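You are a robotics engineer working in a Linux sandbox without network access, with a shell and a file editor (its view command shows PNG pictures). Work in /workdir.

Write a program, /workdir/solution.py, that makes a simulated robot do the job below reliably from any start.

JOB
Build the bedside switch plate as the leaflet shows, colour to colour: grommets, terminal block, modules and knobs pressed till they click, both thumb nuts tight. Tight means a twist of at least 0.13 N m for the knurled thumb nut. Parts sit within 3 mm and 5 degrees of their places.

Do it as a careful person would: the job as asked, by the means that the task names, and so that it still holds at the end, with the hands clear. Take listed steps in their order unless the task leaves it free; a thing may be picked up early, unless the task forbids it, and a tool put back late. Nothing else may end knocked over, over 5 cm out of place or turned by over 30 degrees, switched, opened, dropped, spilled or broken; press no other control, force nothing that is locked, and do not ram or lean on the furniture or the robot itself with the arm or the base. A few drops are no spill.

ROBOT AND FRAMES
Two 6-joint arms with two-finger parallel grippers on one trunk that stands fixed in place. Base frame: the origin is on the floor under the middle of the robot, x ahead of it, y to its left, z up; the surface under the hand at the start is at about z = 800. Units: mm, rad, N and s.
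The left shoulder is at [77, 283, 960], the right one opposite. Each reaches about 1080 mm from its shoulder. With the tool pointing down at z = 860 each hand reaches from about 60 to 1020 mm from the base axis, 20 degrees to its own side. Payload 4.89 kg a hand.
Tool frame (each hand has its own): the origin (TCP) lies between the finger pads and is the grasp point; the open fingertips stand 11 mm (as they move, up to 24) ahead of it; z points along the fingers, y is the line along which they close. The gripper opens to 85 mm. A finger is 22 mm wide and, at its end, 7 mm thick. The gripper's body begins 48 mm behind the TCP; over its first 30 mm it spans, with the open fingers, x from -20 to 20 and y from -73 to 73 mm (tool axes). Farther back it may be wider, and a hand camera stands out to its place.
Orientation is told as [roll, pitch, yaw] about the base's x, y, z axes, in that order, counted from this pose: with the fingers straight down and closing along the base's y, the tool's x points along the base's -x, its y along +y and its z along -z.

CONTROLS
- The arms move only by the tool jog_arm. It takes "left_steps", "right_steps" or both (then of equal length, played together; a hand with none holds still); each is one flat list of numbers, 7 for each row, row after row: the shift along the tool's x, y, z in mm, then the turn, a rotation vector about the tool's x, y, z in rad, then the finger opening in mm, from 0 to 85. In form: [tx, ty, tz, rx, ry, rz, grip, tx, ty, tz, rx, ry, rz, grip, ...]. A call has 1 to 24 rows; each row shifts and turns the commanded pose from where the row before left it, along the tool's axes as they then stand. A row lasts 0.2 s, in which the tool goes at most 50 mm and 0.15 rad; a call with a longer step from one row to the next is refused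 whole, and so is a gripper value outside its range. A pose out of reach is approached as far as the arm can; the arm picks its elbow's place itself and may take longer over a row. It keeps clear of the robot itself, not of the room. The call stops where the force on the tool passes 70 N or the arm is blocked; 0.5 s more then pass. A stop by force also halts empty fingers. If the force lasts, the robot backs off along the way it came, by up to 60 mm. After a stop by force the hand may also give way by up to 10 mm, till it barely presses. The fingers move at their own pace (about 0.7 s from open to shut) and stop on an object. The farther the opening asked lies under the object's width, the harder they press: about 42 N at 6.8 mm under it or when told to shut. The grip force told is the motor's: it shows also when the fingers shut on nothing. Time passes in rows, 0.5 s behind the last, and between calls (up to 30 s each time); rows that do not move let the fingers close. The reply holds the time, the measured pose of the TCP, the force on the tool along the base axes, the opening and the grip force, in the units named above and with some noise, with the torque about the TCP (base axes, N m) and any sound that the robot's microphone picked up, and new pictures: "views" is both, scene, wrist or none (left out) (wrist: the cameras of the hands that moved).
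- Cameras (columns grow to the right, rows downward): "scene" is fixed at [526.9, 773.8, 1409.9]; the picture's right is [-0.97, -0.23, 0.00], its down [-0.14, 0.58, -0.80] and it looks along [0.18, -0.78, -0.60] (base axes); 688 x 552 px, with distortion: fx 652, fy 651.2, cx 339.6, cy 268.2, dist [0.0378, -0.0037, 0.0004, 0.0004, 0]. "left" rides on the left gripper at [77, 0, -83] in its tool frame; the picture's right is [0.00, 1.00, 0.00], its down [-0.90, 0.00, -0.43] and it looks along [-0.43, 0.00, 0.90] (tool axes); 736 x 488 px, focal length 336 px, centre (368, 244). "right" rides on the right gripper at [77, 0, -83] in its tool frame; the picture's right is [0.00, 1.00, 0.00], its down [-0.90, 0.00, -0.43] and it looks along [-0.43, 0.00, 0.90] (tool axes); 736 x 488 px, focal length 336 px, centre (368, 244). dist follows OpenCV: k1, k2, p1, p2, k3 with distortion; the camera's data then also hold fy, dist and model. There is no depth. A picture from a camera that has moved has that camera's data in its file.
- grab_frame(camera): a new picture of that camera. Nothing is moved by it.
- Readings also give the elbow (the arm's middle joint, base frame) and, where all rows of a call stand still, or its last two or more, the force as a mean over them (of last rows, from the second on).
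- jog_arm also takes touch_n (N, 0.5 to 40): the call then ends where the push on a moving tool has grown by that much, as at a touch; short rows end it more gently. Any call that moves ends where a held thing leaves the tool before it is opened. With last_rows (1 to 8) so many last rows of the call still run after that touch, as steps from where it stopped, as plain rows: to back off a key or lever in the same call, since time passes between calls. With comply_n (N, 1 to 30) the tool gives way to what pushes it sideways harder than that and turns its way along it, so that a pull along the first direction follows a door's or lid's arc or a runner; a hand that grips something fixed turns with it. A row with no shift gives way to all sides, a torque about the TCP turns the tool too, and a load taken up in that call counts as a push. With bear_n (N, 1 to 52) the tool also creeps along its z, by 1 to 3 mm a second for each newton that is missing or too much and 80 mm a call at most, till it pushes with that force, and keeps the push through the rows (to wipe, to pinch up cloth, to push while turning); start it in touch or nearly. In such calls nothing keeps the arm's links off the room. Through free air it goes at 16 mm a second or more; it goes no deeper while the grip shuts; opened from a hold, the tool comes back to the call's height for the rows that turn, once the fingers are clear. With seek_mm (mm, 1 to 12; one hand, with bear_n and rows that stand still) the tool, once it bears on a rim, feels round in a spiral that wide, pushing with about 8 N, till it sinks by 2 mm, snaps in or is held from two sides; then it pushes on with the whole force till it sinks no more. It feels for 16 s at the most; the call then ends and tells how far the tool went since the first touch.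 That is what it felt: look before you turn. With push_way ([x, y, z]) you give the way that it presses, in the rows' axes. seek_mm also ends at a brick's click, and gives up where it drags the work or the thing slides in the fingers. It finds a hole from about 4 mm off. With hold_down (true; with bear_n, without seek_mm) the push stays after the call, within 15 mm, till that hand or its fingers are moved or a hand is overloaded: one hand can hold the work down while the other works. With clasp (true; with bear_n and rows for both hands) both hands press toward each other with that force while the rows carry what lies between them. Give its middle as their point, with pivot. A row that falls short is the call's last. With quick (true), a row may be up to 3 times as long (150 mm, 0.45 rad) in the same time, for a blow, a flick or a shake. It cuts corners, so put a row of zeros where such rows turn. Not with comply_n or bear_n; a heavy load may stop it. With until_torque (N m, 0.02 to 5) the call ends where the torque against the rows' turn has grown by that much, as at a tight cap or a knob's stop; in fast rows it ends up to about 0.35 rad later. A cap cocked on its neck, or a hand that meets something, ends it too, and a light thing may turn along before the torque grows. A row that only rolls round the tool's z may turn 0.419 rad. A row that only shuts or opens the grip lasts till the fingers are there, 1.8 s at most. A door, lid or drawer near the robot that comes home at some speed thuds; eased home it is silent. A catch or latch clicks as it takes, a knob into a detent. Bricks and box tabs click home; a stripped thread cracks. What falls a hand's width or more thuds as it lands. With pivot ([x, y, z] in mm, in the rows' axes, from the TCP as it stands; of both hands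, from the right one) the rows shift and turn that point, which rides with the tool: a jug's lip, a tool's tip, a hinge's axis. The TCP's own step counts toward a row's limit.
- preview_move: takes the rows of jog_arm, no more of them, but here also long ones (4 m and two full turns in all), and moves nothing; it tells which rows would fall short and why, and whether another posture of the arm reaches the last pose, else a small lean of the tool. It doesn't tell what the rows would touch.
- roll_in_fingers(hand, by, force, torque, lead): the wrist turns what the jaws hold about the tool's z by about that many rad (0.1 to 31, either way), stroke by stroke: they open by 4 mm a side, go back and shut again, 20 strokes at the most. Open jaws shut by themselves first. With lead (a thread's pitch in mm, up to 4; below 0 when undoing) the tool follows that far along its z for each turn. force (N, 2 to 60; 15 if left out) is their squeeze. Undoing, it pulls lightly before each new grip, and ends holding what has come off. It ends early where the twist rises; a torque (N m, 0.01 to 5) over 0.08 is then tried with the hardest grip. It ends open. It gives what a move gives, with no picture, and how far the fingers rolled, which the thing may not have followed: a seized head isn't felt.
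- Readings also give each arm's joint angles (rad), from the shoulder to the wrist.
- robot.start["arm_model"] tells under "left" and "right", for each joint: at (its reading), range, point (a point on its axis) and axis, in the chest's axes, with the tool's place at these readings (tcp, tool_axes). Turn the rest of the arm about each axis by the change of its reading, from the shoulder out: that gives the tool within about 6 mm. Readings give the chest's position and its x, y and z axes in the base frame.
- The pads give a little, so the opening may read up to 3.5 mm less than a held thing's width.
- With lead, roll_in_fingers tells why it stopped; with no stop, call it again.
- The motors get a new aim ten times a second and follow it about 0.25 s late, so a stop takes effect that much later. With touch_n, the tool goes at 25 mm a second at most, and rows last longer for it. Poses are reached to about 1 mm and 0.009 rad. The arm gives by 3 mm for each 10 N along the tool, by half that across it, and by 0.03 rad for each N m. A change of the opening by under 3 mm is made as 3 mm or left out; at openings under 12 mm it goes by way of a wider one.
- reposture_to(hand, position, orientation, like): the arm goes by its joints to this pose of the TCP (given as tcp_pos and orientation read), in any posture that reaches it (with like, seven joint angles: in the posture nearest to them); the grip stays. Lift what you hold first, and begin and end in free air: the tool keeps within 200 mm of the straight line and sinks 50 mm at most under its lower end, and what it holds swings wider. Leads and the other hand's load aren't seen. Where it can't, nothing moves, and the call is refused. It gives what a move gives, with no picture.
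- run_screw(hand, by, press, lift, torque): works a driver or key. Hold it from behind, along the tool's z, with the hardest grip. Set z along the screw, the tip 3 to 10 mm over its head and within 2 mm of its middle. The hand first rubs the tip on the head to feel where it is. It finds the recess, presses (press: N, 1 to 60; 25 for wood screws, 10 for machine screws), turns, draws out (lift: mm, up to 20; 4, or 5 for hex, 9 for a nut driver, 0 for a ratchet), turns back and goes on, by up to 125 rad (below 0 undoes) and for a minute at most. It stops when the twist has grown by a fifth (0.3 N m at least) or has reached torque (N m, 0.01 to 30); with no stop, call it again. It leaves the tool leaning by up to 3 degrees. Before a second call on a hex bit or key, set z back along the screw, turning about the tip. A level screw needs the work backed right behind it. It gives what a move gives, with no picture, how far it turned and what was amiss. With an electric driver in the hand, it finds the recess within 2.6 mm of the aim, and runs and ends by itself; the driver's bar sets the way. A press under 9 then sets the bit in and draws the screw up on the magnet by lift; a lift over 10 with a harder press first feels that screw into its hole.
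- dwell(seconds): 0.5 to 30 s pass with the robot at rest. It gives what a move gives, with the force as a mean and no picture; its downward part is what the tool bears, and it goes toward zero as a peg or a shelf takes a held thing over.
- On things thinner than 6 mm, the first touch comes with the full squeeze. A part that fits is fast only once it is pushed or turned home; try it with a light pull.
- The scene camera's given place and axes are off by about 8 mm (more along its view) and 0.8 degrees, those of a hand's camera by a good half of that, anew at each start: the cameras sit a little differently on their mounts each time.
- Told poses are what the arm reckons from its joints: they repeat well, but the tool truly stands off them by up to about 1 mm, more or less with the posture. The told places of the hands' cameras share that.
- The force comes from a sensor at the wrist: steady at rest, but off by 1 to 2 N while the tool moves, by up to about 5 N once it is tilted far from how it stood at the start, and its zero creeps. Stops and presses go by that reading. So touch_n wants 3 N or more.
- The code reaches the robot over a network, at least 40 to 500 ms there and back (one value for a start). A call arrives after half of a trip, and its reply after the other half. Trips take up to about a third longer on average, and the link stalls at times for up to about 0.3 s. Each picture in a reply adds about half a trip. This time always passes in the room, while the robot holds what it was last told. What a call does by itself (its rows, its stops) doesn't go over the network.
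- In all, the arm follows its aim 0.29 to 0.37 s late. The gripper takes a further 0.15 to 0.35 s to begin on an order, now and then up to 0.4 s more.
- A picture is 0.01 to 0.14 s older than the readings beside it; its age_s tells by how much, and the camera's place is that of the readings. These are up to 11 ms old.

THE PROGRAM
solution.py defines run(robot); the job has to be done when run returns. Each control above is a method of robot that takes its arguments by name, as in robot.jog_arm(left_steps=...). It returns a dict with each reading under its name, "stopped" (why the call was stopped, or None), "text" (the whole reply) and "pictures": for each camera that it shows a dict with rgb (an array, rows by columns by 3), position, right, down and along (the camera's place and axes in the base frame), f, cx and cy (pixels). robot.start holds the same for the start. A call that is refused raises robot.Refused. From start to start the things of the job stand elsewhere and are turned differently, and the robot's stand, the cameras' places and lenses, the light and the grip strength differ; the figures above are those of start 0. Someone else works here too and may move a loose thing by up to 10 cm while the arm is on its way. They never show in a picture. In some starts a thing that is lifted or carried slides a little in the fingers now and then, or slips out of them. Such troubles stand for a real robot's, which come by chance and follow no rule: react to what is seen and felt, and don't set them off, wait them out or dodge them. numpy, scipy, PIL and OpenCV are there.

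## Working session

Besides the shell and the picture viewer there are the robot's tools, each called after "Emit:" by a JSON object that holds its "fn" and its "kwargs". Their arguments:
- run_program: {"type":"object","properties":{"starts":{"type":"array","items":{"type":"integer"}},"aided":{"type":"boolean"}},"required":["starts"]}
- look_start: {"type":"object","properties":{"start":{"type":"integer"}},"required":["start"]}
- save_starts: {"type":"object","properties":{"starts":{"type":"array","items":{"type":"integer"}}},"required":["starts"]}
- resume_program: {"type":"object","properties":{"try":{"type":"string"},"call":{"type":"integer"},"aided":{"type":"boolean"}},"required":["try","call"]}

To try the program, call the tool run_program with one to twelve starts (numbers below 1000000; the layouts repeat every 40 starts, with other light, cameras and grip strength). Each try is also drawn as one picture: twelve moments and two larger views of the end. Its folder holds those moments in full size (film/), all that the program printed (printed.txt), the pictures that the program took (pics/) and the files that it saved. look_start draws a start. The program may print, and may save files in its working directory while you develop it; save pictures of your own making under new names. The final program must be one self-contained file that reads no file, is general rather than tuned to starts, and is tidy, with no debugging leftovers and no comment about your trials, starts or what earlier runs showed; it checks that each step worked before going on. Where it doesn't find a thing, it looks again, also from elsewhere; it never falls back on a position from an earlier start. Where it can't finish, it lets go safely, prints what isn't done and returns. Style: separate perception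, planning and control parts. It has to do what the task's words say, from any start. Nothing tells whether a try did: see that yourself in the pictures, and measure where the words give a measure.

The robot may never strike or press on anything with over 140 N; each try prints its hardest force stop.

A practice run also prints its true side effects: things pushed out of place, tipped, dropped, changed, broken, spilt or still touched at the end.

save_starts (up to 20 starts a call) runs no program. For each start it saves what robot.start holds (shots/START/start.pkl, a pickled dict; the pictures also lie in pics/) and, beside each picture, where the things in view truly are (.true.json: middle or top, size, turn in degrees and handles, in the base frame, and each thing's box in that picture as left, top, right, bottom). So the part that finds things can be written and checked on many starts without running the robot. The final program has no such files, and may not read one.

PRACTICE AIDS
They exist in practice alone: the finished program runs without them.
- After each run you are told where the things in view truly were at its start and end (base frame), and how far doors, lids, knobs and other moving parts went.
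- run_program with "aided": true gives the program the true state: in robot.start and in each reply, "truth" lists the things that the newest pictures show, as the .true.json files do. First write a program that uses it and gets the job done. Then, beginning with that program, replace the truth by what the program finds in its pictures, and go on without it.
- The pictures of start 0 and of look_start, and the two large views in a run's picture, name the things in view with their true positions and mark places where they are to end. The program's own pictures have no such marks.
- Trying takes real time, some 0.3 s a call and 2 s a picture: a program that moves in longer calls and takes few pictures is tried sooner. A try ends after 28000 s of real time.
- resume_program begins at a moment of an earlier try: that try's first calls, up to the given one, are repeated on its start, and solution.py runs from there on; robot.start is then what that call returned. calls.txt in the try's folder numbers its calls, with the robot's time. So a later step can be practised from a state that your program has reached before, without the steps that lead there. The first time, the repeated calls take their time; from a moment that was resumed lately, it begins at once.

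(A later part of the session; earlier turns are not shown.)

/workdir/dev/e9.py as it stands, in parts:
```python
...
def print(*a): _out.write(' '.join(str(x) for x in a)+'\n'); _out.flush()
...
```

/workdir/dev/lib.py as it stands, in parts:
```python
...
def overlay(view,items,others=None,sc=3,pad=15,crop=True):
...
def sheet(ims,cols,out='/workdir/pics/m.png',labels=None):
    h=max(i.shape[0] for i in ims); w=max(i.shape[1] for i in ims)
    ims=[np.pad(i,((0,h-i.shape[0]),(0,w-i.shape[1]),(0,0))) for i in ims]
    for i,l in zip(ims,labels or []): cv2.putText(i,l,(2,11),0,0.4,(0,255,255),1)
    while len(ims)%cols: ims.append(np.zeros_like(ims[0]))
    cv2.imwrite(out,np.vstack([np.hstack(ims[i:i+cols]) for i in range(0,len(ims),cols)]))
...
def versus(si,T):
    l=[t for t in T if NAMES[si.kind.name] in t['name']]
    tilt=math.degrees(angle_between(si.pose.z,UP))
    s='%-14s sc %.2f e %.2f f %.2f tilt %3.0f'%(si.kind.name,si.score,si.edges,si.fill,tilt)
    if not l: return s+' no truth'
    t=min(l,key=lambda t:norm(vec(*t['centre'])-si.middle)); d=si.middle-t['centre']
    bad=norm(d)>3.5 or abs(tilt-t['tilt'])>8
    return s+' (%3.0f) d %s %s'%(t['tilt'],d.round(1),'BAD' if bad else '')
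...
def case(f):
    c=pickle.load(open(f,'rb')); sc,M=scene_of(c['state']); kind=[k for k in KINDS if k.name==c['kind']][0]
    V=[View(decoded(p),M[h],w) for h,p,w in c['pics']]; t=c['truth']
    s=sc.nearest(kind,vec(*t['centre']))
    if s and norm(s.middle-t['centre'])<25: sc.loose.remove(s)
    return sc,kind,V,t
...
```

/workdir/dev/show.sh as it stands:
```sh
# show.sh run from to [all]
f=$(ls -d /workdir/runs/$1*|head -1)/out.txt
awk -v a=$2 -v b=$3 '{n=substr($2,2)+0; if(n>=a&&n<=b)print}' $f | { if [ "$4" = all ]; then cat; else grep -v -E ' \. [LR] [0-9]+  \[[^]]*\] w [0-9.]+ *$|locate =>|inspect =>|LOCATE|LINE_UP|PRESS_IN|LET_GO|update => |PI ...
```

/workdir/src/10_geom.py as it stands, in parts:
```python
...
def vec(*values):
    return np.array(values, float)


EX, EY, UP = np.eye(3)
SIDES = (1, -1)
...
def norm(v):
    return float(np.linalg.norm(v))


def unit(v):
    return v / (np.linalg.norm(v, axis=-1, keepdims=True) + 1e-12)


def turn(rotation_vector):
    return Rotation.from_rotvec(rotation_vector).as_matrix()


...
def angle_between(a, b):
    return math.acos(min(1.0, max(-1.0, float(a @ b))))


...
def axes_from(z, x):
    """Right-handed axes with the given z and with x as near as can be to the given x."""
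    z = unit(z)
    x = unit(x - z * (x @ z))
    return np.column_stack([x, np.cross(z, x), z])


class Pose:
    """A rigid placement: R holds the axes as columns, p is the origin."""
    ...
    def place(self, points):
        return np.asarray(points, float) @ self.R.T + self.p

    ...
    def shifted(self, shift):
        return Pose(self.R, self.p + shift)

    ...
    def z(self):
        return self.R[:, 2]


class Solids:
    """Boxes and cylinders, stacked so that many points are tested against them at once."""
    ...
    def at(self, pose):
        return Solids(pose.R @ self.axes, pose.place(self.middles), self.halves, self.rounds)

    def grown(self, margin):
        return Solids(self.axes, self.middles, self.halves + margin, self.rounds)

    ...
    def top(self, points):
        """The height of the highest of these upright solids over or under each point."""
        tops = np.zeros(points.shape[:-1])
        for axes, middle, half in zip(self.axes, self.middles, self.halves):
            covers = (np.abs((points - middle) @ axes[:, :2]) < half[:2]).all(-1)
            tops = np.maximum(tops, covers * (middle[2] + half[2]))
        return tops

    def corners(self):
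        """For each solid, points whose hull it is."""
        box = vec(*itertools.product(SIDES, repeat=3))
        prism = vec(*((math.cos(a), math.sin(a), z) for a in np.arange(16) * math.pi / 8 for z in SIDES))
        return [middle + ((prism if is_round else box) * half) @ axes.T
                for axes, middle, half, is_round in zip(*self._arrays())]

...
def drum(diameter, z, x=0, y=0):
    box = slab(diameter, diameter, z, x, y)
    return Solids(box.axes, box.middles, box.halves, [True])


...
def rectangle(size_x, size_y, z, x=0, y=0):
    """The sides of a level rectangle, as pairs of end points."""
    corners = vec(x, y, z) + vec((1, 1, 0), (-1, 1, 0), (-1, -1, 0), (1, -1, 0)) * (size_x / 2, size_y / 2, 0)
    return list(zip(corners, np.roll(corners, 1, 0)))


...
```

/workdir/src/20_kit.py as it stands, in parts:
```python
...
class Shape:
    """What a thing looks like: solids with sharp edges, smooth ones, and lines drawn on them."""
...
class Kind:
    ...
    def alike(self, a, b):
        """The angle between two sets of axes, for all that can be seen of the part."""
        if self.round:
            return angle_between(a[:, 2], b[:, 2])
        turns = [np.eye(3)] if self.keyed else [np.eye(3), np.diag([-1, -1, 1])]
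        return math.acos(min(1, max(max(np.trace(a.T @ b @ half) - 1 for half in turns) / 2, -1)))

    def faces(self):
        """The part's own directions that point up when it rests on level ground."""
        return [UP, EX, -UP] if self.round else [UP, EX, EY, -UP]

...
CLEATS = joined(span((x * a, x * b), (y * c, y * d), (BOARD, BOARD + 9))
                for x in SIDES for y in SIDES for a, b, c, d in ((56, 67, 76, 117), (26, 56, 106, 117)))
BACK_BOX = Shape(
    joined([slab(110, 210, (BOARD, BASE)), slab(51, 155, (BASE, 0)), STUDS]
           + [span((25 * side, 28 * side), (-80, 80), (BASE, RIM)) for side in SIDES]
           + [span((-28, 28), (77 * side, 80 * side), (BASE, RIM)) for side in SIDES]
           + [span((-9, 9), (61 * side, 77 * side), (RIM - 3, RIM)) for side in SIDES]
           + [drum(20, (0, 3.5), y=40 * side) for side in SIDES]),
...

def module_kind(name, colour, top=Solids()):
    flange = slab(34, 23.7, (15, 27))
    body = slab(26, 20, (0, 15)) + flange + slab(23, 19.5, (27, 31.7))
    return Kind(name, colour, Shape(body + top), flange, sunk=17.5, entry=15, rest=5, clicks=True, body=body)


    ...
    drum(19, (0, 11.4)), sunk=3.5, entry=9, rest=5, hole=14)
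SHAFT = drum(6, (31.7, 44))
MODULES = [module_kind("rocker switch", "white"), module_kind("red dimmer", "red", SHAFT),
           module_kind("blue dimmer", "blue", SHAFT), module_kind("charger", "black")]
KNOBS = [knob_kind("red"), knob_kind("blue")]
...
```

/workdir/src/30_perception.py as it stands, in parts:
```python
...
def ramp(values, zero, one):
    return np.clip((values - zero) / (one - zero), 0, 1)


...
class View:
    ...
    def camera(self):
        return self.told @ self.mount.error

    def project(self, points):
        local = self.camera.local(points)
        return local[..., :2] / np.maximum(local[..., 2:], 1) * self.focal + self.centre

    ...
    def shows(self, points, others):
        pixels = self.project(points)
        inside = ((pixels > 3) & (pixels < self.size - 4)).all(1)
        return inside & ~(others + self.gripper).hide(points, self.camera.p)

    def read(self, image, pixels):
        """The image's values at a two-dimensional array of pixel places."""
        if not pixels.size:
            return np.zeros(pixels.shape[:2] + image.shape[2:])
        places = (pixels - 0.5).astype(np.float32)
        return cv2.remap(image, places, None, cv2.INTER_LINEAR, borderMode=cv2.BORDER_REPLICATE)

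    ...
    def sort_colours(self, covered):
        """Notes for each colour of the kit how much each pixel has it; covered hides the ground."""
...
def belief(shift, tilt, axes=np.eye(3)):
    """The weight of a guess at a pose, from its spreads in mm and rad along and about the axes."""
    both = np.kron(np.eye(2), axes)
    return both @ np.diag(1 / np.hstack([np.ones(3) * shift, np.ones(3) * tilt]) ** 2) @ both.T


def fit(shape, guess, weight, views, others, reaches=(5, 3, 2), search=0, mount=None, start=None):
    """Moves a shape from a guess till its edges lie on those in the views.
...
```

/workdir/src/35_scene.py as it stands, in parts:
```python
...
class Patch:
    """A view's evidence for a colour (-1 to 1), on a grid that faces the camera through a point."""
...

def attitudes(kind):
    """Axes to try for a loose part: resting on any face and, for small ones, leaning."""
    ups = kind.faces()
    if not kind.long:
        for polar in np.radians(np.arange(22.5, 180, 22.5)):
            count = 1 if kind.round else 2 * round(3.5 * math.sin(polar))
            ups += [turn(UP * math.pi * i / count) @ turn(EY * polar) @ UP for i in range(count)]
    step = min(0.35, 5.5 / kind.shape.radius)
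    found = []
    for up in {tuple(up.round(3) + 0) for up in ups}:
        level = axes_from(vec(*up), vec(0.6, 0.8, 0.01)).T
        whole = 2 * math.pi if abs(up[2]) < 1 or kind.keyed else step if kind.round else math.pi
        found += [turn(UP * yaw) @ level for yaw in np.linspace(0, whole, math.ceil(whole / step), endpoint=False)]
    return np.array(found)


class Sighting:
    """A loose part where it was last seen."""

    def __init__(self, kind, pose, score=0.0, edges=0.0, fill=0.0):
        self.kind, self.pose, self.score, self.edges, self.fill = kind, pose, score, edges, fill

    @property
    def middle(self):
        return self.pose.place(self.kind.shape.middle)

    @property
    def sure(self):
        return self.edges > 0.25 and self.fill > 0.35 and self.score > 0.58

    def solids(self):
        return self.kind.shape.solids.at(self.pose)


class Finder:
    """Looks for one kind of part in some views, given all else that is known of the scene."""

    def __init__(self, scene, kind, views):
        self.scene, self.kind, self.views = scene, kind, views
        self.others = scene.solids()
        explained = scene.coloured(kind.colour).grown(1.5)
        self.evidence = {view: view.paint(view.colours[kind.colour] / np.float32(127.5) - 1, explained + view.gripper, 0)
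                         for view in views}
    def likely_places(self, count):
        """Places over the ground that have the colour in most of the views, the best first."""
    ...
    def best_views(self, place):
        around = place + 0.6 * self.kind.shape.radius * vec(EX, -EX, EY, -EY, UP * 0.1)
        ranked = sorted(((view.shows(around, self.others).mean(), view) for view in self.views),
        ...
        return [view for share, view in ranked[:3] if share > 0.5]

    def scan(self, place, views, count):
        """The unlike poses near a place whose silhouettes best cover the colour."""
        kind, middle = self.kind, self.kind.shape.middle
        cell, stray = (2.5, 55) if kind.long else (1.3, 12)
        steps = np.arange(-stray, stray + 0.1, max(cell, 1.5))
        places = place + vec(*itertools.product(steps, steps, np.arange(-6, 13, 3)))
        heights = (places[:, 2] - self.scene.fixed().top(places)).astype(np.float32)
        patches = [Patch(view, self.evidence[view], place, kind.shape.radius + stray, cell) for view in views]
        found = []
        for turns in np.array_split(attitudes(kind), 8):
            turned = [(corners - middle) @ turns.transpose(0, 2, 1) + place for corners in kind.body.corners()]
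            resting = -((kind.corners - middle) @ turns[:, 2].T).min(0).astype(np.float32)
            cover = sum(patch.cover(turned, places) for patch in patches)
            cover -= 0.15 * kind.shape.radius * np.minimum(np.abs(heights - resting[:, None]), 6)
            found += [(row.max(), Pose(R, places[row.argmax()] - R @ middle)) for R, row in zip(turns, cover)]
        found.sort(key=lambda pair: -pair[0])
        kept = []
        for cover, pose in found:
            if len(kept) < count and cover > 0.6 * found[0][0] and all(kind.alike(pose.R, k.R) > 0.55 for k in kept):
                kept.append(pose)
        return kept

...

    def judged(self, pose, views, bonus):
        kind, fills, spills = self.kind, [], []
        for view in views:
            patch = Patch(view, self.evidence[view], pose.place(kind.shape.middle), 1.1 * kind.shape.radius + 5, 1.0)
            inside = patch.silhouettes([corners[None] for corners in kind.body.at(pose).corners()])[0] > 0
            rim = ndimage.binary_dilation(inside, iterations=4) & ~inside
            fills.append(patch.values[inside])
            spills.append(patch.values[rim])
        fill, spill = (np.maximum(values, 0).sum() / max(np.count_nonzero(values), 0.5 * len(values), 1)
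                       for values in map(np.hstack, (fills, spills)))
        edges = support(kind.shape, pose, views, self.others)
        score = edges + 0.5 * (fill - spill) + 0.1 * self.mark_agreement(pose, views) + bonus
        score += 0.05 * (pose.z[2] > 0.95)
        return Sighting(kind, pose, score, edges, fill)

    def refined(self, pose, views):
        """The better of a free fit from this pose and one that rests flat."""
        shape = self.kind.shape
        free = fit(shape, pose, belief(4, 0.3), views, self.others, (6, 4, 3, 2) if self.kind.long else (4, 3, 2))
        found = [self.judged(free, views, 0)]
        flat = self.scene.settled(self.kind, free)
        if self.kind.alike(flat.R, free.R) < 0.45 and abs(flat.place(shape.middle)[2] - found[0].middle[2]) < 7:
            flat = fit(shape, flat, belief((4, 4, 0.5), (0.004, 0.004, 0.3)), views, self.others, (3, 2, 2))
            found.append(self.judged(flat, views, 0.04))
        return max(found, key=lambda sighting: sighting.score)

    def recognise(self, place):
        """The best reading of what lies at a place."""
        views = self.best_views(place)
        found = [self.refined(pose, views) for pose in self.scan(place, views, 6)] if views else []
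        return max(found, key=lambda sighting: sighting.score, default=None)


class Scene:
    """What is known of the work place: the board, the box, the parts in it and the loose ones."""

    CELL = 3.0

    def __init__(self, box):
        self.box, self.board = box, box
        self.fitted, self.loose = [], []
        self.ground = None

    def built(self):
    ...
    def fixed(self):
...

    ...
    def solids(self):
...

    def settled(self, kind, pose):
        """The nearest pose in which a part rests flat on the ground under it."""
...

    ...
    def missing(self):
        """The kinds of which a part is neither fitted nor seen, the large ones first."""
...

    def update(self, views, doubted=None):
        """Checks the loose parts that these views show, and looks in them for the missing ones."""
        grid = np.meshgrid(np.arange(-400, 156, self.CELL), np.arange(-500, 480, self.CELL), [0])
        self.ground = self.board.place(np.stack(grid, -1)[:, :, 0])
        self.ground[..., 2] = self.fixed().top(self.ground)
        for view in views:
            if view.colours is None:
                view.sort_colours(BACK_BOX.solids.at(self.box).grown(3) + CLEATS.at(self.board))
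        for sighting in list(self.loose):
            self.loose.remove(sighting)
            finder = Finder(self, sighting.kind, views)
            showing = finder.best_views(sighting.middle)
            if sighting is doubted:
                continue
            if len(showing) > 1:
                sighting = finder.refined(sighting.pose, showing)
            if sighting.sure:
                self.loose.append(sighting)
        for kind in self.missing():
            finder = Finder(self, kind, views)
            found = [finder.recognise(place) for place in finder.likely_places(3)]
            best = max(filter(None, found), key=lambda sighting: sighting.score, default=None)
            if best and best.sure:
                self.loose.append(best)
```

View /workdir/pics/m.png

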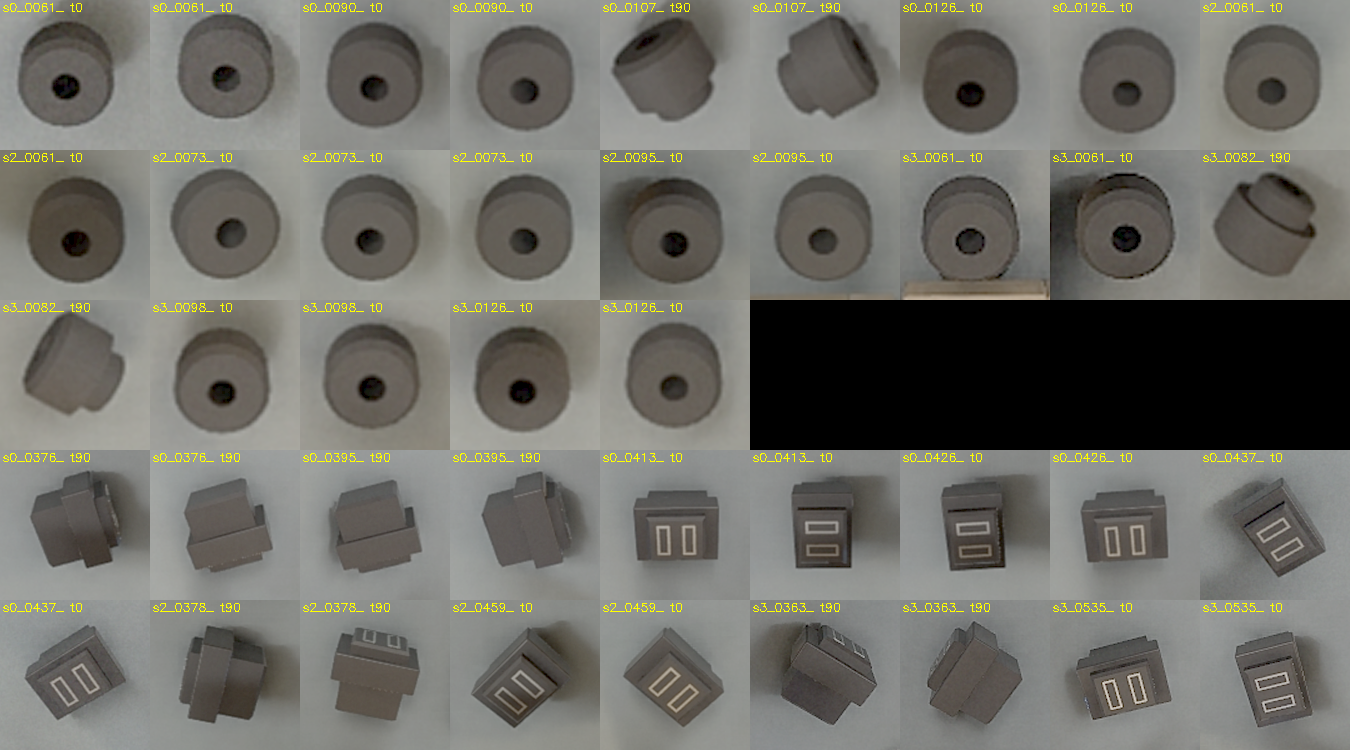

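```bash
cd /workdir; cat > dev/t21.py <<'E'
exec(open('/workdir/dev/lib.py').read())
pat=sys.argv[1] if len(sys.argv)>1 else ''; part=(int(sys.argv[2]),int(sys.argv[3])) if len(sys.argv)>3 else (0,1)
bad=0;n=0;t0=time.time(); ims=[];lab=[]
for f in sorted(glob.glob('/workdir/cases/*'+pat+'*'))[part[0]::part[1]]:
    sc,kind,V,t=case(f)
    sc.survey(V) if hasattr(sc,'survey') else None
    F=Finder(sc,kind,V); P=F.likely_places(3); c=vec(*t['centre'])
    if not len(P): print(f[15:],'NO PLACE'); bad+=1; continue
    p=min(P,key=lambda p:norm(p-c)); views=F.best_views(p)
    R=sorted(F.readings(p),key=lambda s:-s.score); s=R[0]
    other=[r for r in R if kind.alike(r.pose.R,s.pose.R)>0.5]
    line=versus(s,[t]); n+=1; b='BAD' in line or not s.sure; bad+=b
    m=s.score-other[0].score if other else 9
    if b or m<0.1 or pat: print(f[15:-3],line,'margin %.2f'%m,('tilt2 %.0f'%math.degrees(angle_between(other[0].pose.z,UP))) if other else '','' if s.sure else 'UNSURE', 'head %.0f yaw %.0f'%(math.degrees(math.atan2(s.pose.z[1],s.pose.z[0])),t['yaw']) if 60<t['tilt']<120 else '',flush=True)
    if b or pat:
        for v in views[:2]: ims.append(overlay(v,[(kind.shape,s.pose)],sc=150)); lab.append(f[19:27])
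print(n,'cases',bad,'bad','%.1fs each'%((time.time()-t0)/max(n,1)))
if ims: sheet(ims[:54],9,labels=lab,out='/workdir/pics/m%s.png'%(part[0] or ''))
E
python3 - <<'E'
s=open('/workdir/src/35_scene.py').read()
a=s.index('def attitudes(kind):'); b=s.index('class Sighting:')
s=s[:a]+'''def attitudes(kind):
    """Sets of axes to try for a loose part: one for each face to rest on and, if small, two that lean."""
    groups = [[up] for up in kind.faces()]
    for polars in [] if kind.long else ((22.5, 45, 67.5), (112.5, 135, 157.5)):
        groups.append([])
        for polar in np.radians(polars):
            count = 1 if kind.round else 2 * round(3.5 * math.sin(polar))
            groups[-1] += [turn(UP * math.pi * i / count) @ turn(EY * polar) @ UP for i in range(count)]
    if not kind.round and not kind.long:
        groups.append([turn(UP * math.pi * i / 8) @ EX for i in (1, 2, 3, 5, 6, 7)])
    step = min(0.3, 5 / kind.shape.radius)

    def headings(up):
        whole = 2 * math.pi if abs(up[2]) < 1 or kind.keyed else step if kind.round else math.pi
        level = axes_from(up, vec(0.6, 0.8, 0.01)).T
        return [turn(UP * yaw) @ level for yaw in np.linspace(0, whole, math.ceil(whole / step), endpoint=False)]

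    return [np.array([R for up in ups for R in headings(up)]) for ups in groups]


'''+s[b:]
a=s.index('    def scan(self'); b=s.index('    def judged(')
s=s[:a]+'''    def scan(self, place, views):
        """For each way to lie, the unlike poses near a place whose silhouettes best cover the colour."""
        kind, middle = self.kind, self.kind.shape.middle
        cell, stray = (2.5, 55) if kind.long else (1.3, 12)
        steps = np.arange(-stray, stray + 0.1, max(cell, 1.5))
        places = place + vec(*itertools.product(steps, steps, np.arange(-6, 13, 3)))
        heights = (places[:, 2] - self.scene.fixed().top(places)).astype(np.float32)
        patches = [Patch(view, self.evidence[view], place, kind.shape.radius + stray, cell) for view in views]
        kept = []
        for group in attitudes(kind):
            found = []
            for turns in np.array_split(group, math.ceil(len(group) / 40)):
                turned = [(corners - middle) @ turns.transpose(0, 2, 1) + place for corners in kind.body.corners()]
                resting = -((kind.corners - middle) @ turns[:, 2].T).min(0).astype(np.float32)
                cover = sum(patch.cover(turned, places) for patch in patches)
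                cover -= 0.15 * kind.shape.radius * np.minimum(np.abs(heights - resting[:, None]), 6)
                found += [(row.max(), Pose(R, places[row.argmax()] - R @ middle)) for R, row in zip(turns, cover)]
            unlike = []
            for cover, pose in sorted(found, key=lambda pair: -pair[0]):
                if len(unlike) < 4 - kind.long and all(kind.alike(pose.R, other.R) > 0.55 for _, other in unlike):
                    unlike.append((cover, pose))
            kept += unlike
        best = max(cover for cover, _ in kept)
        return [pose for cover, pose in kept if cover > (0.8 if kind.long else 0.6) * best]

    def mark_agreement(self, pose, views):
        """How well the views show the part's marks and its hole on the ends that should have them."""
        kind, votes = self.kind, []
        others = self.others + kind.shape.solids.at(pose)
        for view in views:
            facing = float(unit(view.camera.p - pose.p) @ pose.z)
            for point, colour in kind.marks:
                point = pose.place([point])
                if facing > 0.3 and view.shows(point, others)[0]:
                    votes.append(view.read(view.colours[colour], view.project(point)[None])[0, 0] / 127.5 - 1)
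            if kind.hole and abs(facing) > 0.3:
                spokes = np.array([turn(UP * math.pi * i / 6) @ EX for i in range(12)])
                rings = UP * kind.hole * (facing > 0) + vec(1.2, 6.3)[:, None, None] * spokes
                inner, outer = view.read(view.rgb, view.project(pose.place(rings))).max(2) + 6.0
                hollow = ramp(math.log(np.percentile(outer, 20) / np.median(inner)), 0.05, 0.35)
                votes.append((1 - 2 * hollow) * np.clip(2 * facing, -1, 1))
        return float(np.sum(votes) / max(len(votes), 2))

'''+s[b:]
a=s.index('    def refined(self'); b=s.index('class Scene:')
s=s[:a]+'''    def refined(self, pose, views):
        """The better of a free fit from this pose and one that rests flat."""
        shape = self.kind.shape
        reaches = (6, 4, 3, 2) if self.kind.long else (4, 3, 2)
        free = fit(shape, pose, belief(4, 0.3), views, self.others, reaches)
        found = [self.judged(free, views, 0)]
        flat = self.scene.settled(self.kind, free)
        if self.kind.alike(flat.R, free.R) < 0.45 and abs(flat.place(shape.middle)[2] - found[0].middle[2]) < 7:
            flat = fit(shape, flat, belief((4, 4, 0.5), (0.004, 0.004, 0.3)), views, self.others, (3, 2, 2))
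            found.append(self.judged(flat, views, 0.04))
        return max(found, key=lambda sighting: sighting.score)

    def readings(self, place, guesses=()):
        """Readings of what lies at a place: the likeliest poses, refined, and the best of them turned round."""
        views, shape = self.best_views(place), self.kind.shape
        if not views:
            return []
        rough = [fit(shape, pose, belief(3, 0.1), views, self.others, (4, 3), search=3) for pose in self.scan(place, views)]
        rough.sort(key=lambda pose: -self.judged(pose, views, 0).score)
        found = [self.refined(pose, views) for pose in [*rough[:4], *guesses]]
        if found:
            best = max(found, key=lambda sighting: sighting.score)
            for axis in best.pose.R.T[:1 if self.kind.round else 3]:
                found.append(self.refined(best.pose.turned(axis * math.pi, best.middle), views))
        return found


'''+s[b:]
a=s.index('    def update(self')
s=s[:a]+'''    def survey(self, views):
        """Maps the ground on which parts may lie, and sorts the views' colours."""
        grid = np.meshgrid(np.arange(-400, 156, self.CELL), np.arange(-500, 480, self.CELL), [0])
        self.ground = self.board.place(np.stack(grid, -1)[:, :, 0])
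        self.ground[..., 2] = self.fixed().top(self.ground)
        for view in views:
            if view.colours is None:
                view.sort_colours(BACK_BOX.solids.at(self.box).grown(3) + CLEATS.at(self.board))

    def update(self, views, doubted=None):
        """Checks the loose parts that these views show, and looks in them for the missing ones."""
        self.survey(views)
        for sighting in list(self.loose):
            self.loose.remove(sighting)
            finder = Finder(self, sighting.kind, views)
            showing = finder.best_views(sighting.middle)
            if sighting is doubted:
                sighting = best_of(finder.readings(sighting.middle, [sighting.pose]))
            elif len(showing) > 1:
                sighting = finder.refined(sighting.pose, showing)
            if sighting and sighting.sure:
                self.loose.append(sighting)
        for kind in self.missing():
            finder = Finder(self, kind, views)
            best = best_of([sighting for place in finder.likely_places(3) for sighting in finder.readings(place)])
            if best and best.sure:
                self.loose.append(best)
'''
s=s.replace('''class Finder:''','''def best_of(sightings):
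    return max(sightings, key=lambda sighting: sighting.score, default=None)


class Finder:''')
s=s.replace("        return max(found, key=lambda sighting: sighting.score)\n","        return best_of(found)\n").replace("best = max(found, key=lambda sighting: sighting.score)","best = best_of(found)")
open('/workdir/src/35_scene.py','w').write(s)
s=open('/workdir/src/20_kit.py').read()
s=s.replace('''def module_kind(name, colour, top=Solids()):''','''def module_kind(name, colour, top=Solids(), lines=()):''').replace("Shape(body + top), flange","Shape(body + top, lines), flange")
s=s.replace('''module_kind("charger", "black")]''','''module_kind("charger", "black", lines=PORTS)]''').replace('''SHAFT = drum(6, (31.7, 44))\n''','''SHAFT = drum(6, (31.7, 44))\nPORTS = [line for side in SIDES for line in rectangle(5.4, 12.6, 31.7, x=4.7 * side)]\n''')
open('/workdir/src/20_kit.py','w').write(s)
E
cat > dev/bench.sh <<'E'
cd /workdir; python3 dev/t21.py "$1" 0 2 > /tmp/a.txt 2>&1 & python3 dev/t21.py "$1" 1 2 > /tmp/b.txt 2>&1; wait; cat /tmp/a.txt /tmp/b.txt | sort | sed -E 's/ +/ /g'
E
export OMP_NUM_THREADS=1; time bash dev/bench.sh ""
```

```text
018_s0_0497_thumbnut thumb nut sc 1.09 e 0.58 f 0.80 tilt 90 ( 90) d [-0.8 1.4 -0.4] margin 0.04 tilt2 90 head -180 yaw 90
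018_s2_0670_thumbnut thumb nut sc 1.09 e 0.60 f 0.70 tilt 90 ( 90) d [ 0.5 1.5 -0.2] margin 0.04 tilt2 90 head 47 yaw -43
018_s2_0689_thumbnut thumb nut sc 1.27 e 0.74 f 0.77 tilt 180 (180) d [-0.9 -0.5 0.2] margin 0.07 tilt2 0 
018_s2_0711_thumbnut thumb nut sc 1.03 e 0.55 f 0.78 tilt 90 ( 90) d [ 1.2 -1.3 -0.2] margin 0.04 tilt2 90 head -46 yaw -137
018_s2_0730_thumbnut thumb nut sc 1.18 e 0.68 f 0.72 tilt 180 (180) d [-1.2 -0.6 0.5] margin 0.07 tilt2 1 
018_s2_0820_thumbnut thumb nut sc 1.23 e 0.71 f 0.76 tilt 180 (180) d [-0.2 -0.6 0.1] margin 0.08 tilt2 2 
018_s2_0841_thumbnut thumb nut sc 1.08 e 0.57 f 0.77 tilt 90 ( 90) d [-0.5 -0.5 -0.1] margin 0.09 tilt2 90 head -90 yaw 178
34 cases 0 bad 1.0s each
35 cases 0 bad 1.0s each
real	0m34.211s
user	1m5.828s
sys	0m0.321s
```

```bash
cd /workdir; cat > dev/t22.py <<'E'
exec(open('/workdir/dev/lib.py').read())
for f in sorted(glob.glob('/workdir/cases/*'+sys.argv[1]+'*')):
    sc,kind,V,t=case(f); sc.survey(V); F=Finder(sc,kind,V); c=vec(*t['centre']); views=F.best_views(c)
    R=sorted(F.readings(c),key=lambda s:-s.score); s=R[0]; o=[r for r in R if kind.alike(r.pose.R,s.pose.R)>2.5][0]
    def d(s):
        out=[]
        for view in views:
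            pose=s.pose; facing=float(unit(view.camera.p - pose.p) @ pose.z)
            spokes = np.array([turn(UP * math.pi * i / 6) @ EX for i in range(12)])
            rings = UP * kind.hole * (facing > 0) + vec(1.2, 6.3)[:, None, None] * spokes
            inner, outer = view.read(view.rgb, view.project(pose.place(rings))).max(2) + 6.0
            out.append('%.1f:%.2f'%(facing,math.log(np.percentile(outer, 20) / np.median(inner))))
        return 'e %.2f f %.2f m %.2f '%(s.edges,s.fill,F.mark_agreement(s.pose,views))+' '.join(out)
    print(f[19:27],t['tilt'],d(s),' | ',d(o))
E
python3 dev/t22.py thumbnut; python3 dev/t22.py knob
```

```text
s0_0497_ 90 e 0.58 f 0.80 m 0.77 -0.8:1.01 0.4:0.08 -0.2:-0.23  |  e 0.56 f 0.81 m 0.50 0.8:-0.19 -0.3:-0.03 0.3:-0.03
s2_0525_ 0 e 0.67 f 0.79 m 1.00 0.6:-0.27 0.9:-0.12 0.9:-0.09  |  e 0.58 f 0.79 m -1.00 -0.6:-0.21 -0.9:-0.07 -0.9:-0.16
s2_0542_ 90 e 0.55 f 0.77 m 0.12 0.8:-0.26 0.2:-0.06 -0.4:-0.00  |  e 0.50 f 0.76 m -0.40 -0.8:-0.20 -0.1:-0.25 0.4:0.17
s2_0564_ 0 e 0.74 f 0.77 m 1.00 0.6:-0.20 0.9:-0.07 0.9:-0.03  |  e 0.63 f 0.77 m -1.00 -0.6:-0.11 -0.9:-0.06 -0.9:-0.03
s2_0584_ 90 e 0.55 f 0.77 m 0.94 0.8:-0.51 0.4:-0.45 0.1:-0.02  |  e 0.32 f 0.71 m -0.87 -0.7:-0.60 -0.4:-0.51 -0.0:-0.12
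s2_0600_ 0 e 0.68 f 0.72 m 1.00 0.9:0.00 0.9:-0.20  |  e 0.58 f 0.72 m -1.00 -0.9:-0.06 -0.9:-0.17
s2_0649_ 0 e 0.74 f 0.77 m 1.00 0.6:-0.08 0.9:-0.10 0.9:0.03  |  e 0.63 f 0.77 m -1.00 -0.6:0.02 -0.9:-0.01 -0.9:0.02
s2_0670_ 90 e 0.60 f 0.70 m 0.94 0.8:-0.19 0.4:-0.16 0.2:0.07  |  e 0.56 f 0.71 m 0.86 -0.8:1.11 -0.4:0.34 -0.1:-0.47
s2_0689_ 180 e 0.75 f 0.76 m 1.00 -0.6:2.07 -0.9:0.96 -0.9:1.29  |  e 0.76 f 0.77 m -0.33 0.6:-0.01 0.9:0.90 0.9:1.21
s2_0711_ 90 e 0.56 f 0.78 m 0.55 0.8:-0.31 0.4:0.18 0.1:0.00  |  e 0.55 f 0.78 m 0.14 -0.8:1.43 -0.4:-0.37 -0.0:-0.56
s2_0730_ 180 e 0.68 f 0.72 m 1.00 -0.6:1.57 -0.9:0.85 -0.9:0.95  |  e 0.72 f 0.72 m -0.33 0.6:-0.09 0.9:0.67 0.9:0.89
s2_0776_ 180 e 0.74 f 0.74 m 1.00 -0.9:0.83 -0.9:1.05  |  e 0.77 f 0.74 m -1.00 0.9:0.77 0.9:1.08
s2_0820_ 180 e 0.71 f 0.76 m 1.00 -0.6:1.86 -0.9:1.03 -0.9:1.04  |  e 0.74 f 0.76 m -0.46 0.7:0.11 0.9:0.99 0.9:0.84
s2_0841_ 90 e 0.57 f 0.77 m 0.89 -0.7:1.55 -0.2:0.26 0.4:-0.04  |  e 0.55 f 0.77 m 0.17 0.8:-0.34 0.3:-0.15 -0.3:-0.03
s2_0859_ 0 e 0.71 f 0.76 m 1.00 0.6:0.01 0.9:-0.32 0.9:-0.25  |  e 0.60 f 0.77 m -1.00 -0.6:-0.10 -0.9:-0.49 -0.9:-0.20
s2_0899_ 0 e 0.82 f 0.87 m 1.00 0.9:-0.00 0.9:-0.01  |  e 0.72 f 0.87 m -1.00 -0.9:-0.01 -0.9:-0.01
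s2_0920_ 0 e 0.74 f 0.92 m 1.00 0.9:-0.05 0.9:-0.05  |  e 0.64 f 0.92 m -1.00 -0.9:-0.05 -0.9:-0.05
```

```bash
cd /workdir; python3 - <<'E'
s=open('/workdir/src/35_scene.py').read()
a=s.index("            if kind.hole and abs(facing) > 0.3:"); b=s.index("        return float(np.sum(votes) / max(len(votes), 2))")
s=s[:a]+'''            if kind.hole and abs(facing) > 0.35:
                ends = kind.hole - vec(0, 1.3, 2.6) if facing > 0 else vec(0, 1.3, 2.6)
                hollow = max(darkness(view, pose.shifted(pose.z * end)) for end in ends)
                votes.append(2 * (1 - 2 * ramp(hollow, 0.12, 0.45)) * np.sign(facing) * facing ** 2)
'''+s[b:]
s=s.replace('''def best_of(sightings):''','''def darkness(view, pose):
    """On a log scale, how much darker the view is at the pose's origin than all round it."""
    spokes = np.array([turn(UP * math.pi * i / 6) @ EX for i in range(12)])
    inner, outer = view.read(view.rgb, view.project(pose.place([1.2 * spokes, 6.3 * spokes]))).max(2) + 6.0
    return math.log(np.percentile(outer, 20) / np.median(inner))


def best_of(sightings):''')
open('/workdir/src/35_scene.py','w').write(s)
E
export OMP_NUM_THREADS=1; bash dev/bench.sh thumbnut
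```

```text
018_s0_0497_thumbnut thumb nut sc 1.09 e 0.58 f 0.80 tilt 90 ( 90) d [-0.8 1.4 -0.4] margin 0.15 tilt2 90 head -180 yaw 90
018_s2_0525_thumbnut thumb nut sc 1.28 e 0.66 f 0.78 tilt 0 ( 0) d [-0.8 -0.5 0.7] margin 0.36 tilt2 69 
018_s2_0542_thumbnut thumb nut sc 1.03 e 0.55 f 0.77 tilt 90 ( 90) d [-1.1 -0.5 -0.2] margin 0.10 tilt2 13 head 46 yaw -45
018_s2_0564_thumbnut thumb nut sc 1.35 e 0.73 f 0.77 tilt 0 ( 0) d [-0.7 -0.5 0.7] margin 0.43 tilt2 180 
018_s2_0584_thumbnut thumb nut sc 1.05 e 0.54 f 0.77 tilt 90 ( 90) d [-0.2 -0.5 -0. ] margin 0.13 tilt2 31 head -45 yaw -136
018_s2_0600_thumbnut thumb nut sc 1.29 e 0.68 f 0.72 tilt 0 ( 0) d [-1.1 -0.7 0.7] margin 0.47 tilt2 180 
018_s2_0649_thumbnut thumb nut sc 1.35 e 0.74 f 0.77 tilt 0 ( 0) d [-0.8 -0.5 0.6] margin 0.43 tilt2 180 
018_s2_0670_thumbnut thumb nut sc 1.03 e 0.55 f 0.71 tilt 90 ( 90) d [-1.3 -0.4 0. ] margin 0.10 tilt2 20 head -133 yaw -43
018_s2_0689_thumbnut thumb nut sc 1.30 e 0.74 f 0.77 tilt 180 (180) d [-0.9 -0.5 0.2] margin 0.21 tilt2 0 
018_s2_0711_thumbnut thumb nut sc 1.03 e 0.55 f 0.78 tilt 90 ( 90) d [-0.7 0.6 -0.1] margin 0.07 tilt2 29 head 134 yaw -137
018_s2_0730_thumbnut thumb nut sc 1.21 e 0.68 f 0.72 tilt 180 (180) d [-1.2 -0.6 0.5] margin 0.20 tilt2 0 
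018_s2_0776_thumbnut thumb nut sc 1.32 e 0.74 f 0.74 tilt 180 (180) d [-1. -0.4 -0.1] margin 0.30 tilt2 1 
018_s2_0820_thumbnut thumb nut sc 1.27 e 0.71 f 0.76 tilt 180 (180) d [-0.2 -0.6 0.1] margin 0.20 tilt2 0 
018_s2_0841_thumbnut thumb nut sc 1.06 e 0.57 f 0.77 tilt 90 ( 90) d [-0.5 -0.5 -0.1] margin 0.10 tilt2 18 head -90 yaw 178
018_s2_0859_thumbnut thumb nut sc 1.31 e 0.71 f 0.76 tilt 0 ( 0) d [-0.1 0.3 0.7] margin 0.42 tilt2 180 
7 cases 0 bad 0.6s each
8 cases 0 bad 0.7s each
```

```bash
cd /workdir; bash dev/show.sh 018_start2 600 645 all | cut -c1-170 | grep -v -E 'LOCATE|locate|inspect|INSPECT|update|LINE_UP|grip P'; bash dev/show.sh 018_start2 897 916 | cut -c1-170
```

```text
1148.6 #600 thumb nut [ 615. -110. 820.] sc 1.18 e 0.67 f 0.73 tilt 0 ( 0) d [-1.1 -0.7 0.7] 
1148.6 #600 plan => Carry(right thumb nut lean 0 w 19/35 -> [699. 108. 882.] lean 0 final grip [ 0. 0. 27.6]) (0.1s)
1148.6 #600 PICK_UP Carry(right thumb nut lean 0 w 19/35 -> [699. 108. 882.] lean 0 final grip [ 0. 0. 27.6])
1150.7 #601 . R 3 [615.5, -110.9, 876.2] w 35.2 
1150.7 #602 track => (P[ 615. -109.4 812.7] r[ 0. -0. -55.4], 0.72) (0.0s)
1153.1 #603 . R 7 {'touch_n': 6} [616.1, -110.4, 841.5] w 35.2 
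1154.1 #604 . R 1 [615.9, -109.7, 840.4] w 35.2 
1155.5 #605 . R 1 [616.0, -109.6, 840.2] w 18.9 
1156.9 #606 . R 3 {'touch_n': 12} [615.7, -109.7, 852.1] w 18.9 
1156.9 #606 INSERT Carry(right thumb nut lean 0 w 19/35 -> [699. 108. 882.] lean 0 final grip [-0. -0. 27.6])
1160.7 #607 . R 15 [698.7, 107.4, 934.1] w 18.9 
1160.7 #608 track => (P[697.9 107.9 906.8] r[ 0.1 -0. 23.1], 0.68) (0.0s)
1162.1 #609 . R 1 [700.5, 107.6, 934.4] w 18.9 
1163.0 #610 . R 1 [700.7, 107.8, 932.0] w 18.9 
1163.0 #610 line_up => P[700. 108.6 882.1] r[ 0. 0. 23.1] 
1164.3 #611 . R 2 {'touch_n': 6} [700.3, 107.6, 923.5] w 18.9 
1164.3 #612 track => (P[699.4 108.2 896.2] r[-0.1 0. 23.1], 0.68) (0.0s)
1165.5 #613 . R 1 [701.3, 108.1, 923.8] w 18.9 
1166.5 #614 . R 1 [700.3, 107.7, 923.4] w 18.9 
1166.5 #614 line_up => P[699.7 108.7 882.2] r[ 0. -0. 23.1] 
1166.5 #614 PRESS_IN Carry(right thumb nut lean 0 w 19/35 -> [699. 108. 882.] lean 0 final grip [-0.3 -0.3 27.4]) P[699.7 108.7 882.2] r[ 0. -0. 23.1]
1168.4 #615 . R 8 {'touch_n': 4.5} [700.5, 108.0, 914.5] w 18.9 | stopped in row 6 (right hand): TOUCH; the commanded pose now lies on the row's line, as far along as t
1170.6 #616 . R 7 {'bear_n': 8} [700.5, 108.0, 914.4] w 18.9 F [ 0. -1. 7.1] 
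1170.6 #616 press_in => True 
1170.6 #616 LET_GO 27.00
1172.9 #617 . R 1 [700.6, 108.0, 914.4] w 26.9 
1174.1 #618 . R 2 [700.6, 108.0, 934.7] w 27.2 
1174.1 #618 insert => False 
1174.1 #618 SECURE thumb nut [ 0. 68. 49.]
1174.1 #618 SEE_SEATED thumb nut [ 0. 68. 49.]
1178.7 #619 . R 19 [382.4, -481.1, 1128.9] w 26.9 
1182.2 #620 . L 13 [701.3, 100.4, 963.7] w 85.1 
1186.4 #622 . L 15 [704.5, 110.9, 963.9] w 85.1 
1186.4 #623 see_seated => P[ 0.3 68.1 53.6] r[-0.1 0.1 0. ] 
1186.4 #623 TIGHTEN [ 0. 68. 49.] 4.64
1189.5 #624 . L 10 [698.9, 108.6, 921.5] w 30.4 
1191.3 #625 . L 5 {'touch_n': 4.5} [699.1, 108.6, 911.2] w 30.4 
1192.3 #626 . L 1 [699.0, 108.6, 911.2] w 30.4 
1193.3 #627 . L 1 [699.7, 108.5, 911.3] w 30.4 
1259.5 #628 . L roll_in_fingers {'by': 31, 'force': 15, 'torque': 0.2, 'lead': 1.0} [700.9, 108.4, 908.9] w 28.8 
1265.1 #629 . L 24 [700.4, 108.3, 908.6] w 28.8 
1269.5 #630 . L 18 [700.6, 108.1, 909.2] w 28.8 
1270.5 #631 . L 1 [699.2, 108.0, 909.1] w 28.8 
1271.5 #632 . L 1 [699.1, 108.8, 909.3] w 28.8 
1272.5 #633 . L 1 [700.0, 109.0, 909.1] w 28.8 
1273.6 #634 . L 1 [699.3, 107.8, 909.1] w 28.8 
1274.6 #635 . L 1 [700.1, 108.6, 909.8] w 28.8 
1347.1 #636 . L roll_in_fingers {'by': 31, 'force': 15, 'torque': 0.2, 'lead': 1.0} [699.9, 109.1, 907.5] w 28.8 | the twist at the wrist rose to the torque asked for
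1347.1 #636 LET_GO 30
1348.1 #637 . L 1 [699.9, 109.1, 907.5] w 28.8 
1349.3 #638 . L 2 [699.8, 109.1, 932.9] w 28.8 
1349.3 #638 tighten => True 
1349.3 #638 SEE_SEATED thumb nut [ 0. 68. 49.]
1351.2 #639 . L 2 [703.6, 101.7, 964.3] w 85.1 
1355.2 #641 . L 15 [706.3, 112.8, 964.3] w 85.1 
1355.2 #642 see_seated => P[ 0.3 68. 48.9] r[-0. -0.1 -0. ] 
1355.2 #642 secure => True 
1355.2 #642 fit_part => True 
1355.2 #642 FIT_PART thumb nut [ 0. -68. 49.]
1355.2 #642 plan => Carry(right thumb nut lean 23 w 19/35 -> [ 699. -139. 812.] lean 54 grip [13.6 1.5 25.8]) (0.2s)
1358.9 #643 . L 12 [380.7, 479.6, 1130.0] w 85.1 
1362.2 #644 . R 12 [793.9, -296.3, 900.2] w 85.1 
2018.2 #899 red knob [ 677. -228. 820.] sc 1.43 e 0.81 f 0.87 tilt 0 ( 0) d [-0.9 -0.3 0.5] 
2018.2 #899 plan => Carry(right red knob lean 0 w 22/38 -> [699. 54. 884.] lean 0 final grip [ 0. 0. 27.6]) (0.1s)
2022.2 #901 track => (P[ 677.6 -228.3 812.5] r[ -0. -0.1 -53.1], 0.84) (0.0s)
2024.6 #902 . R 7 {'touch_n': 6} [679.0, -228.4, 841.2] w 38.1 
2029.4 #906 . R 3 {'touch_n': 12} [678.9, -228.6, 851.3] w 21.6 
2033.6 #908 track => (P[699.6 53.6 905.7] r[ 0.4 -0.4 22.9], 0.73) (0.0s)
2034.9 #909 line_up => P[699.9 53.9 884.2] r[ 0. -0. 23.1] 
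2034.9 #909 grip P[ 0.2 -0.2 27.7] r[-100. 149.6 -0. ] mount-box P[699.2 39.8 833.3] r[-0.1 -0. 0.6]
2036.1 #910 . R 2 {'touch_n': 6} [701.1, 53.7, 928.6] w 21.6 
2036.1 #911 track => (P[700.3 53.6 900.9] r[ 0.1 -0.1 22.9], 0.70) (0.0s)
2037.3 #912 line_up => P[699.8 53.9 884.2] r[ 0. -0. 23.1] 
2037.3 #912 grip P[ 0.1 -0.3 27.7] r[-100. 149.6 -0. ] mount-box P[699.2 39.8 833.3] r[-0.1 -0. 0.6]
2038.9 #913 . R 8 {'touch_n': 4.5} [700.3, 53.8, 922.2] w 21.6 | stopped in row 5 (right hand): TOUCH; the commanded pose now lies on the row's line, as far along as t
2053.1 #914 . R 7 {'bear_n': 32, 'seek_mm': 4} [701.5, 55.5, 909.4] w 21.6 HEARD snap | stopped in row 7 (right hand): it sank and bears again, or is held from two sides;
2053.1 #914 press_in => True 
2055.7 #916 insert => True 
2055.7 #916 fit_part => True 
2055.7 #916 FIT_PART blue knob [ 0. -14. 51.]
2055.7 #916 plan => Carry(right blue knob lean 0 w 22/38 -> [699. 26. 884.] lean 0 final grip [-0. -0. 27.6]) (0.1s)
2055.7 #916 INSPECT blue knob [ 635. -174. 821.] sc 1.45 e 0.79 f 0.94 tilt 0 ( 0) d [-1.5 -0.5 0.5] 
```

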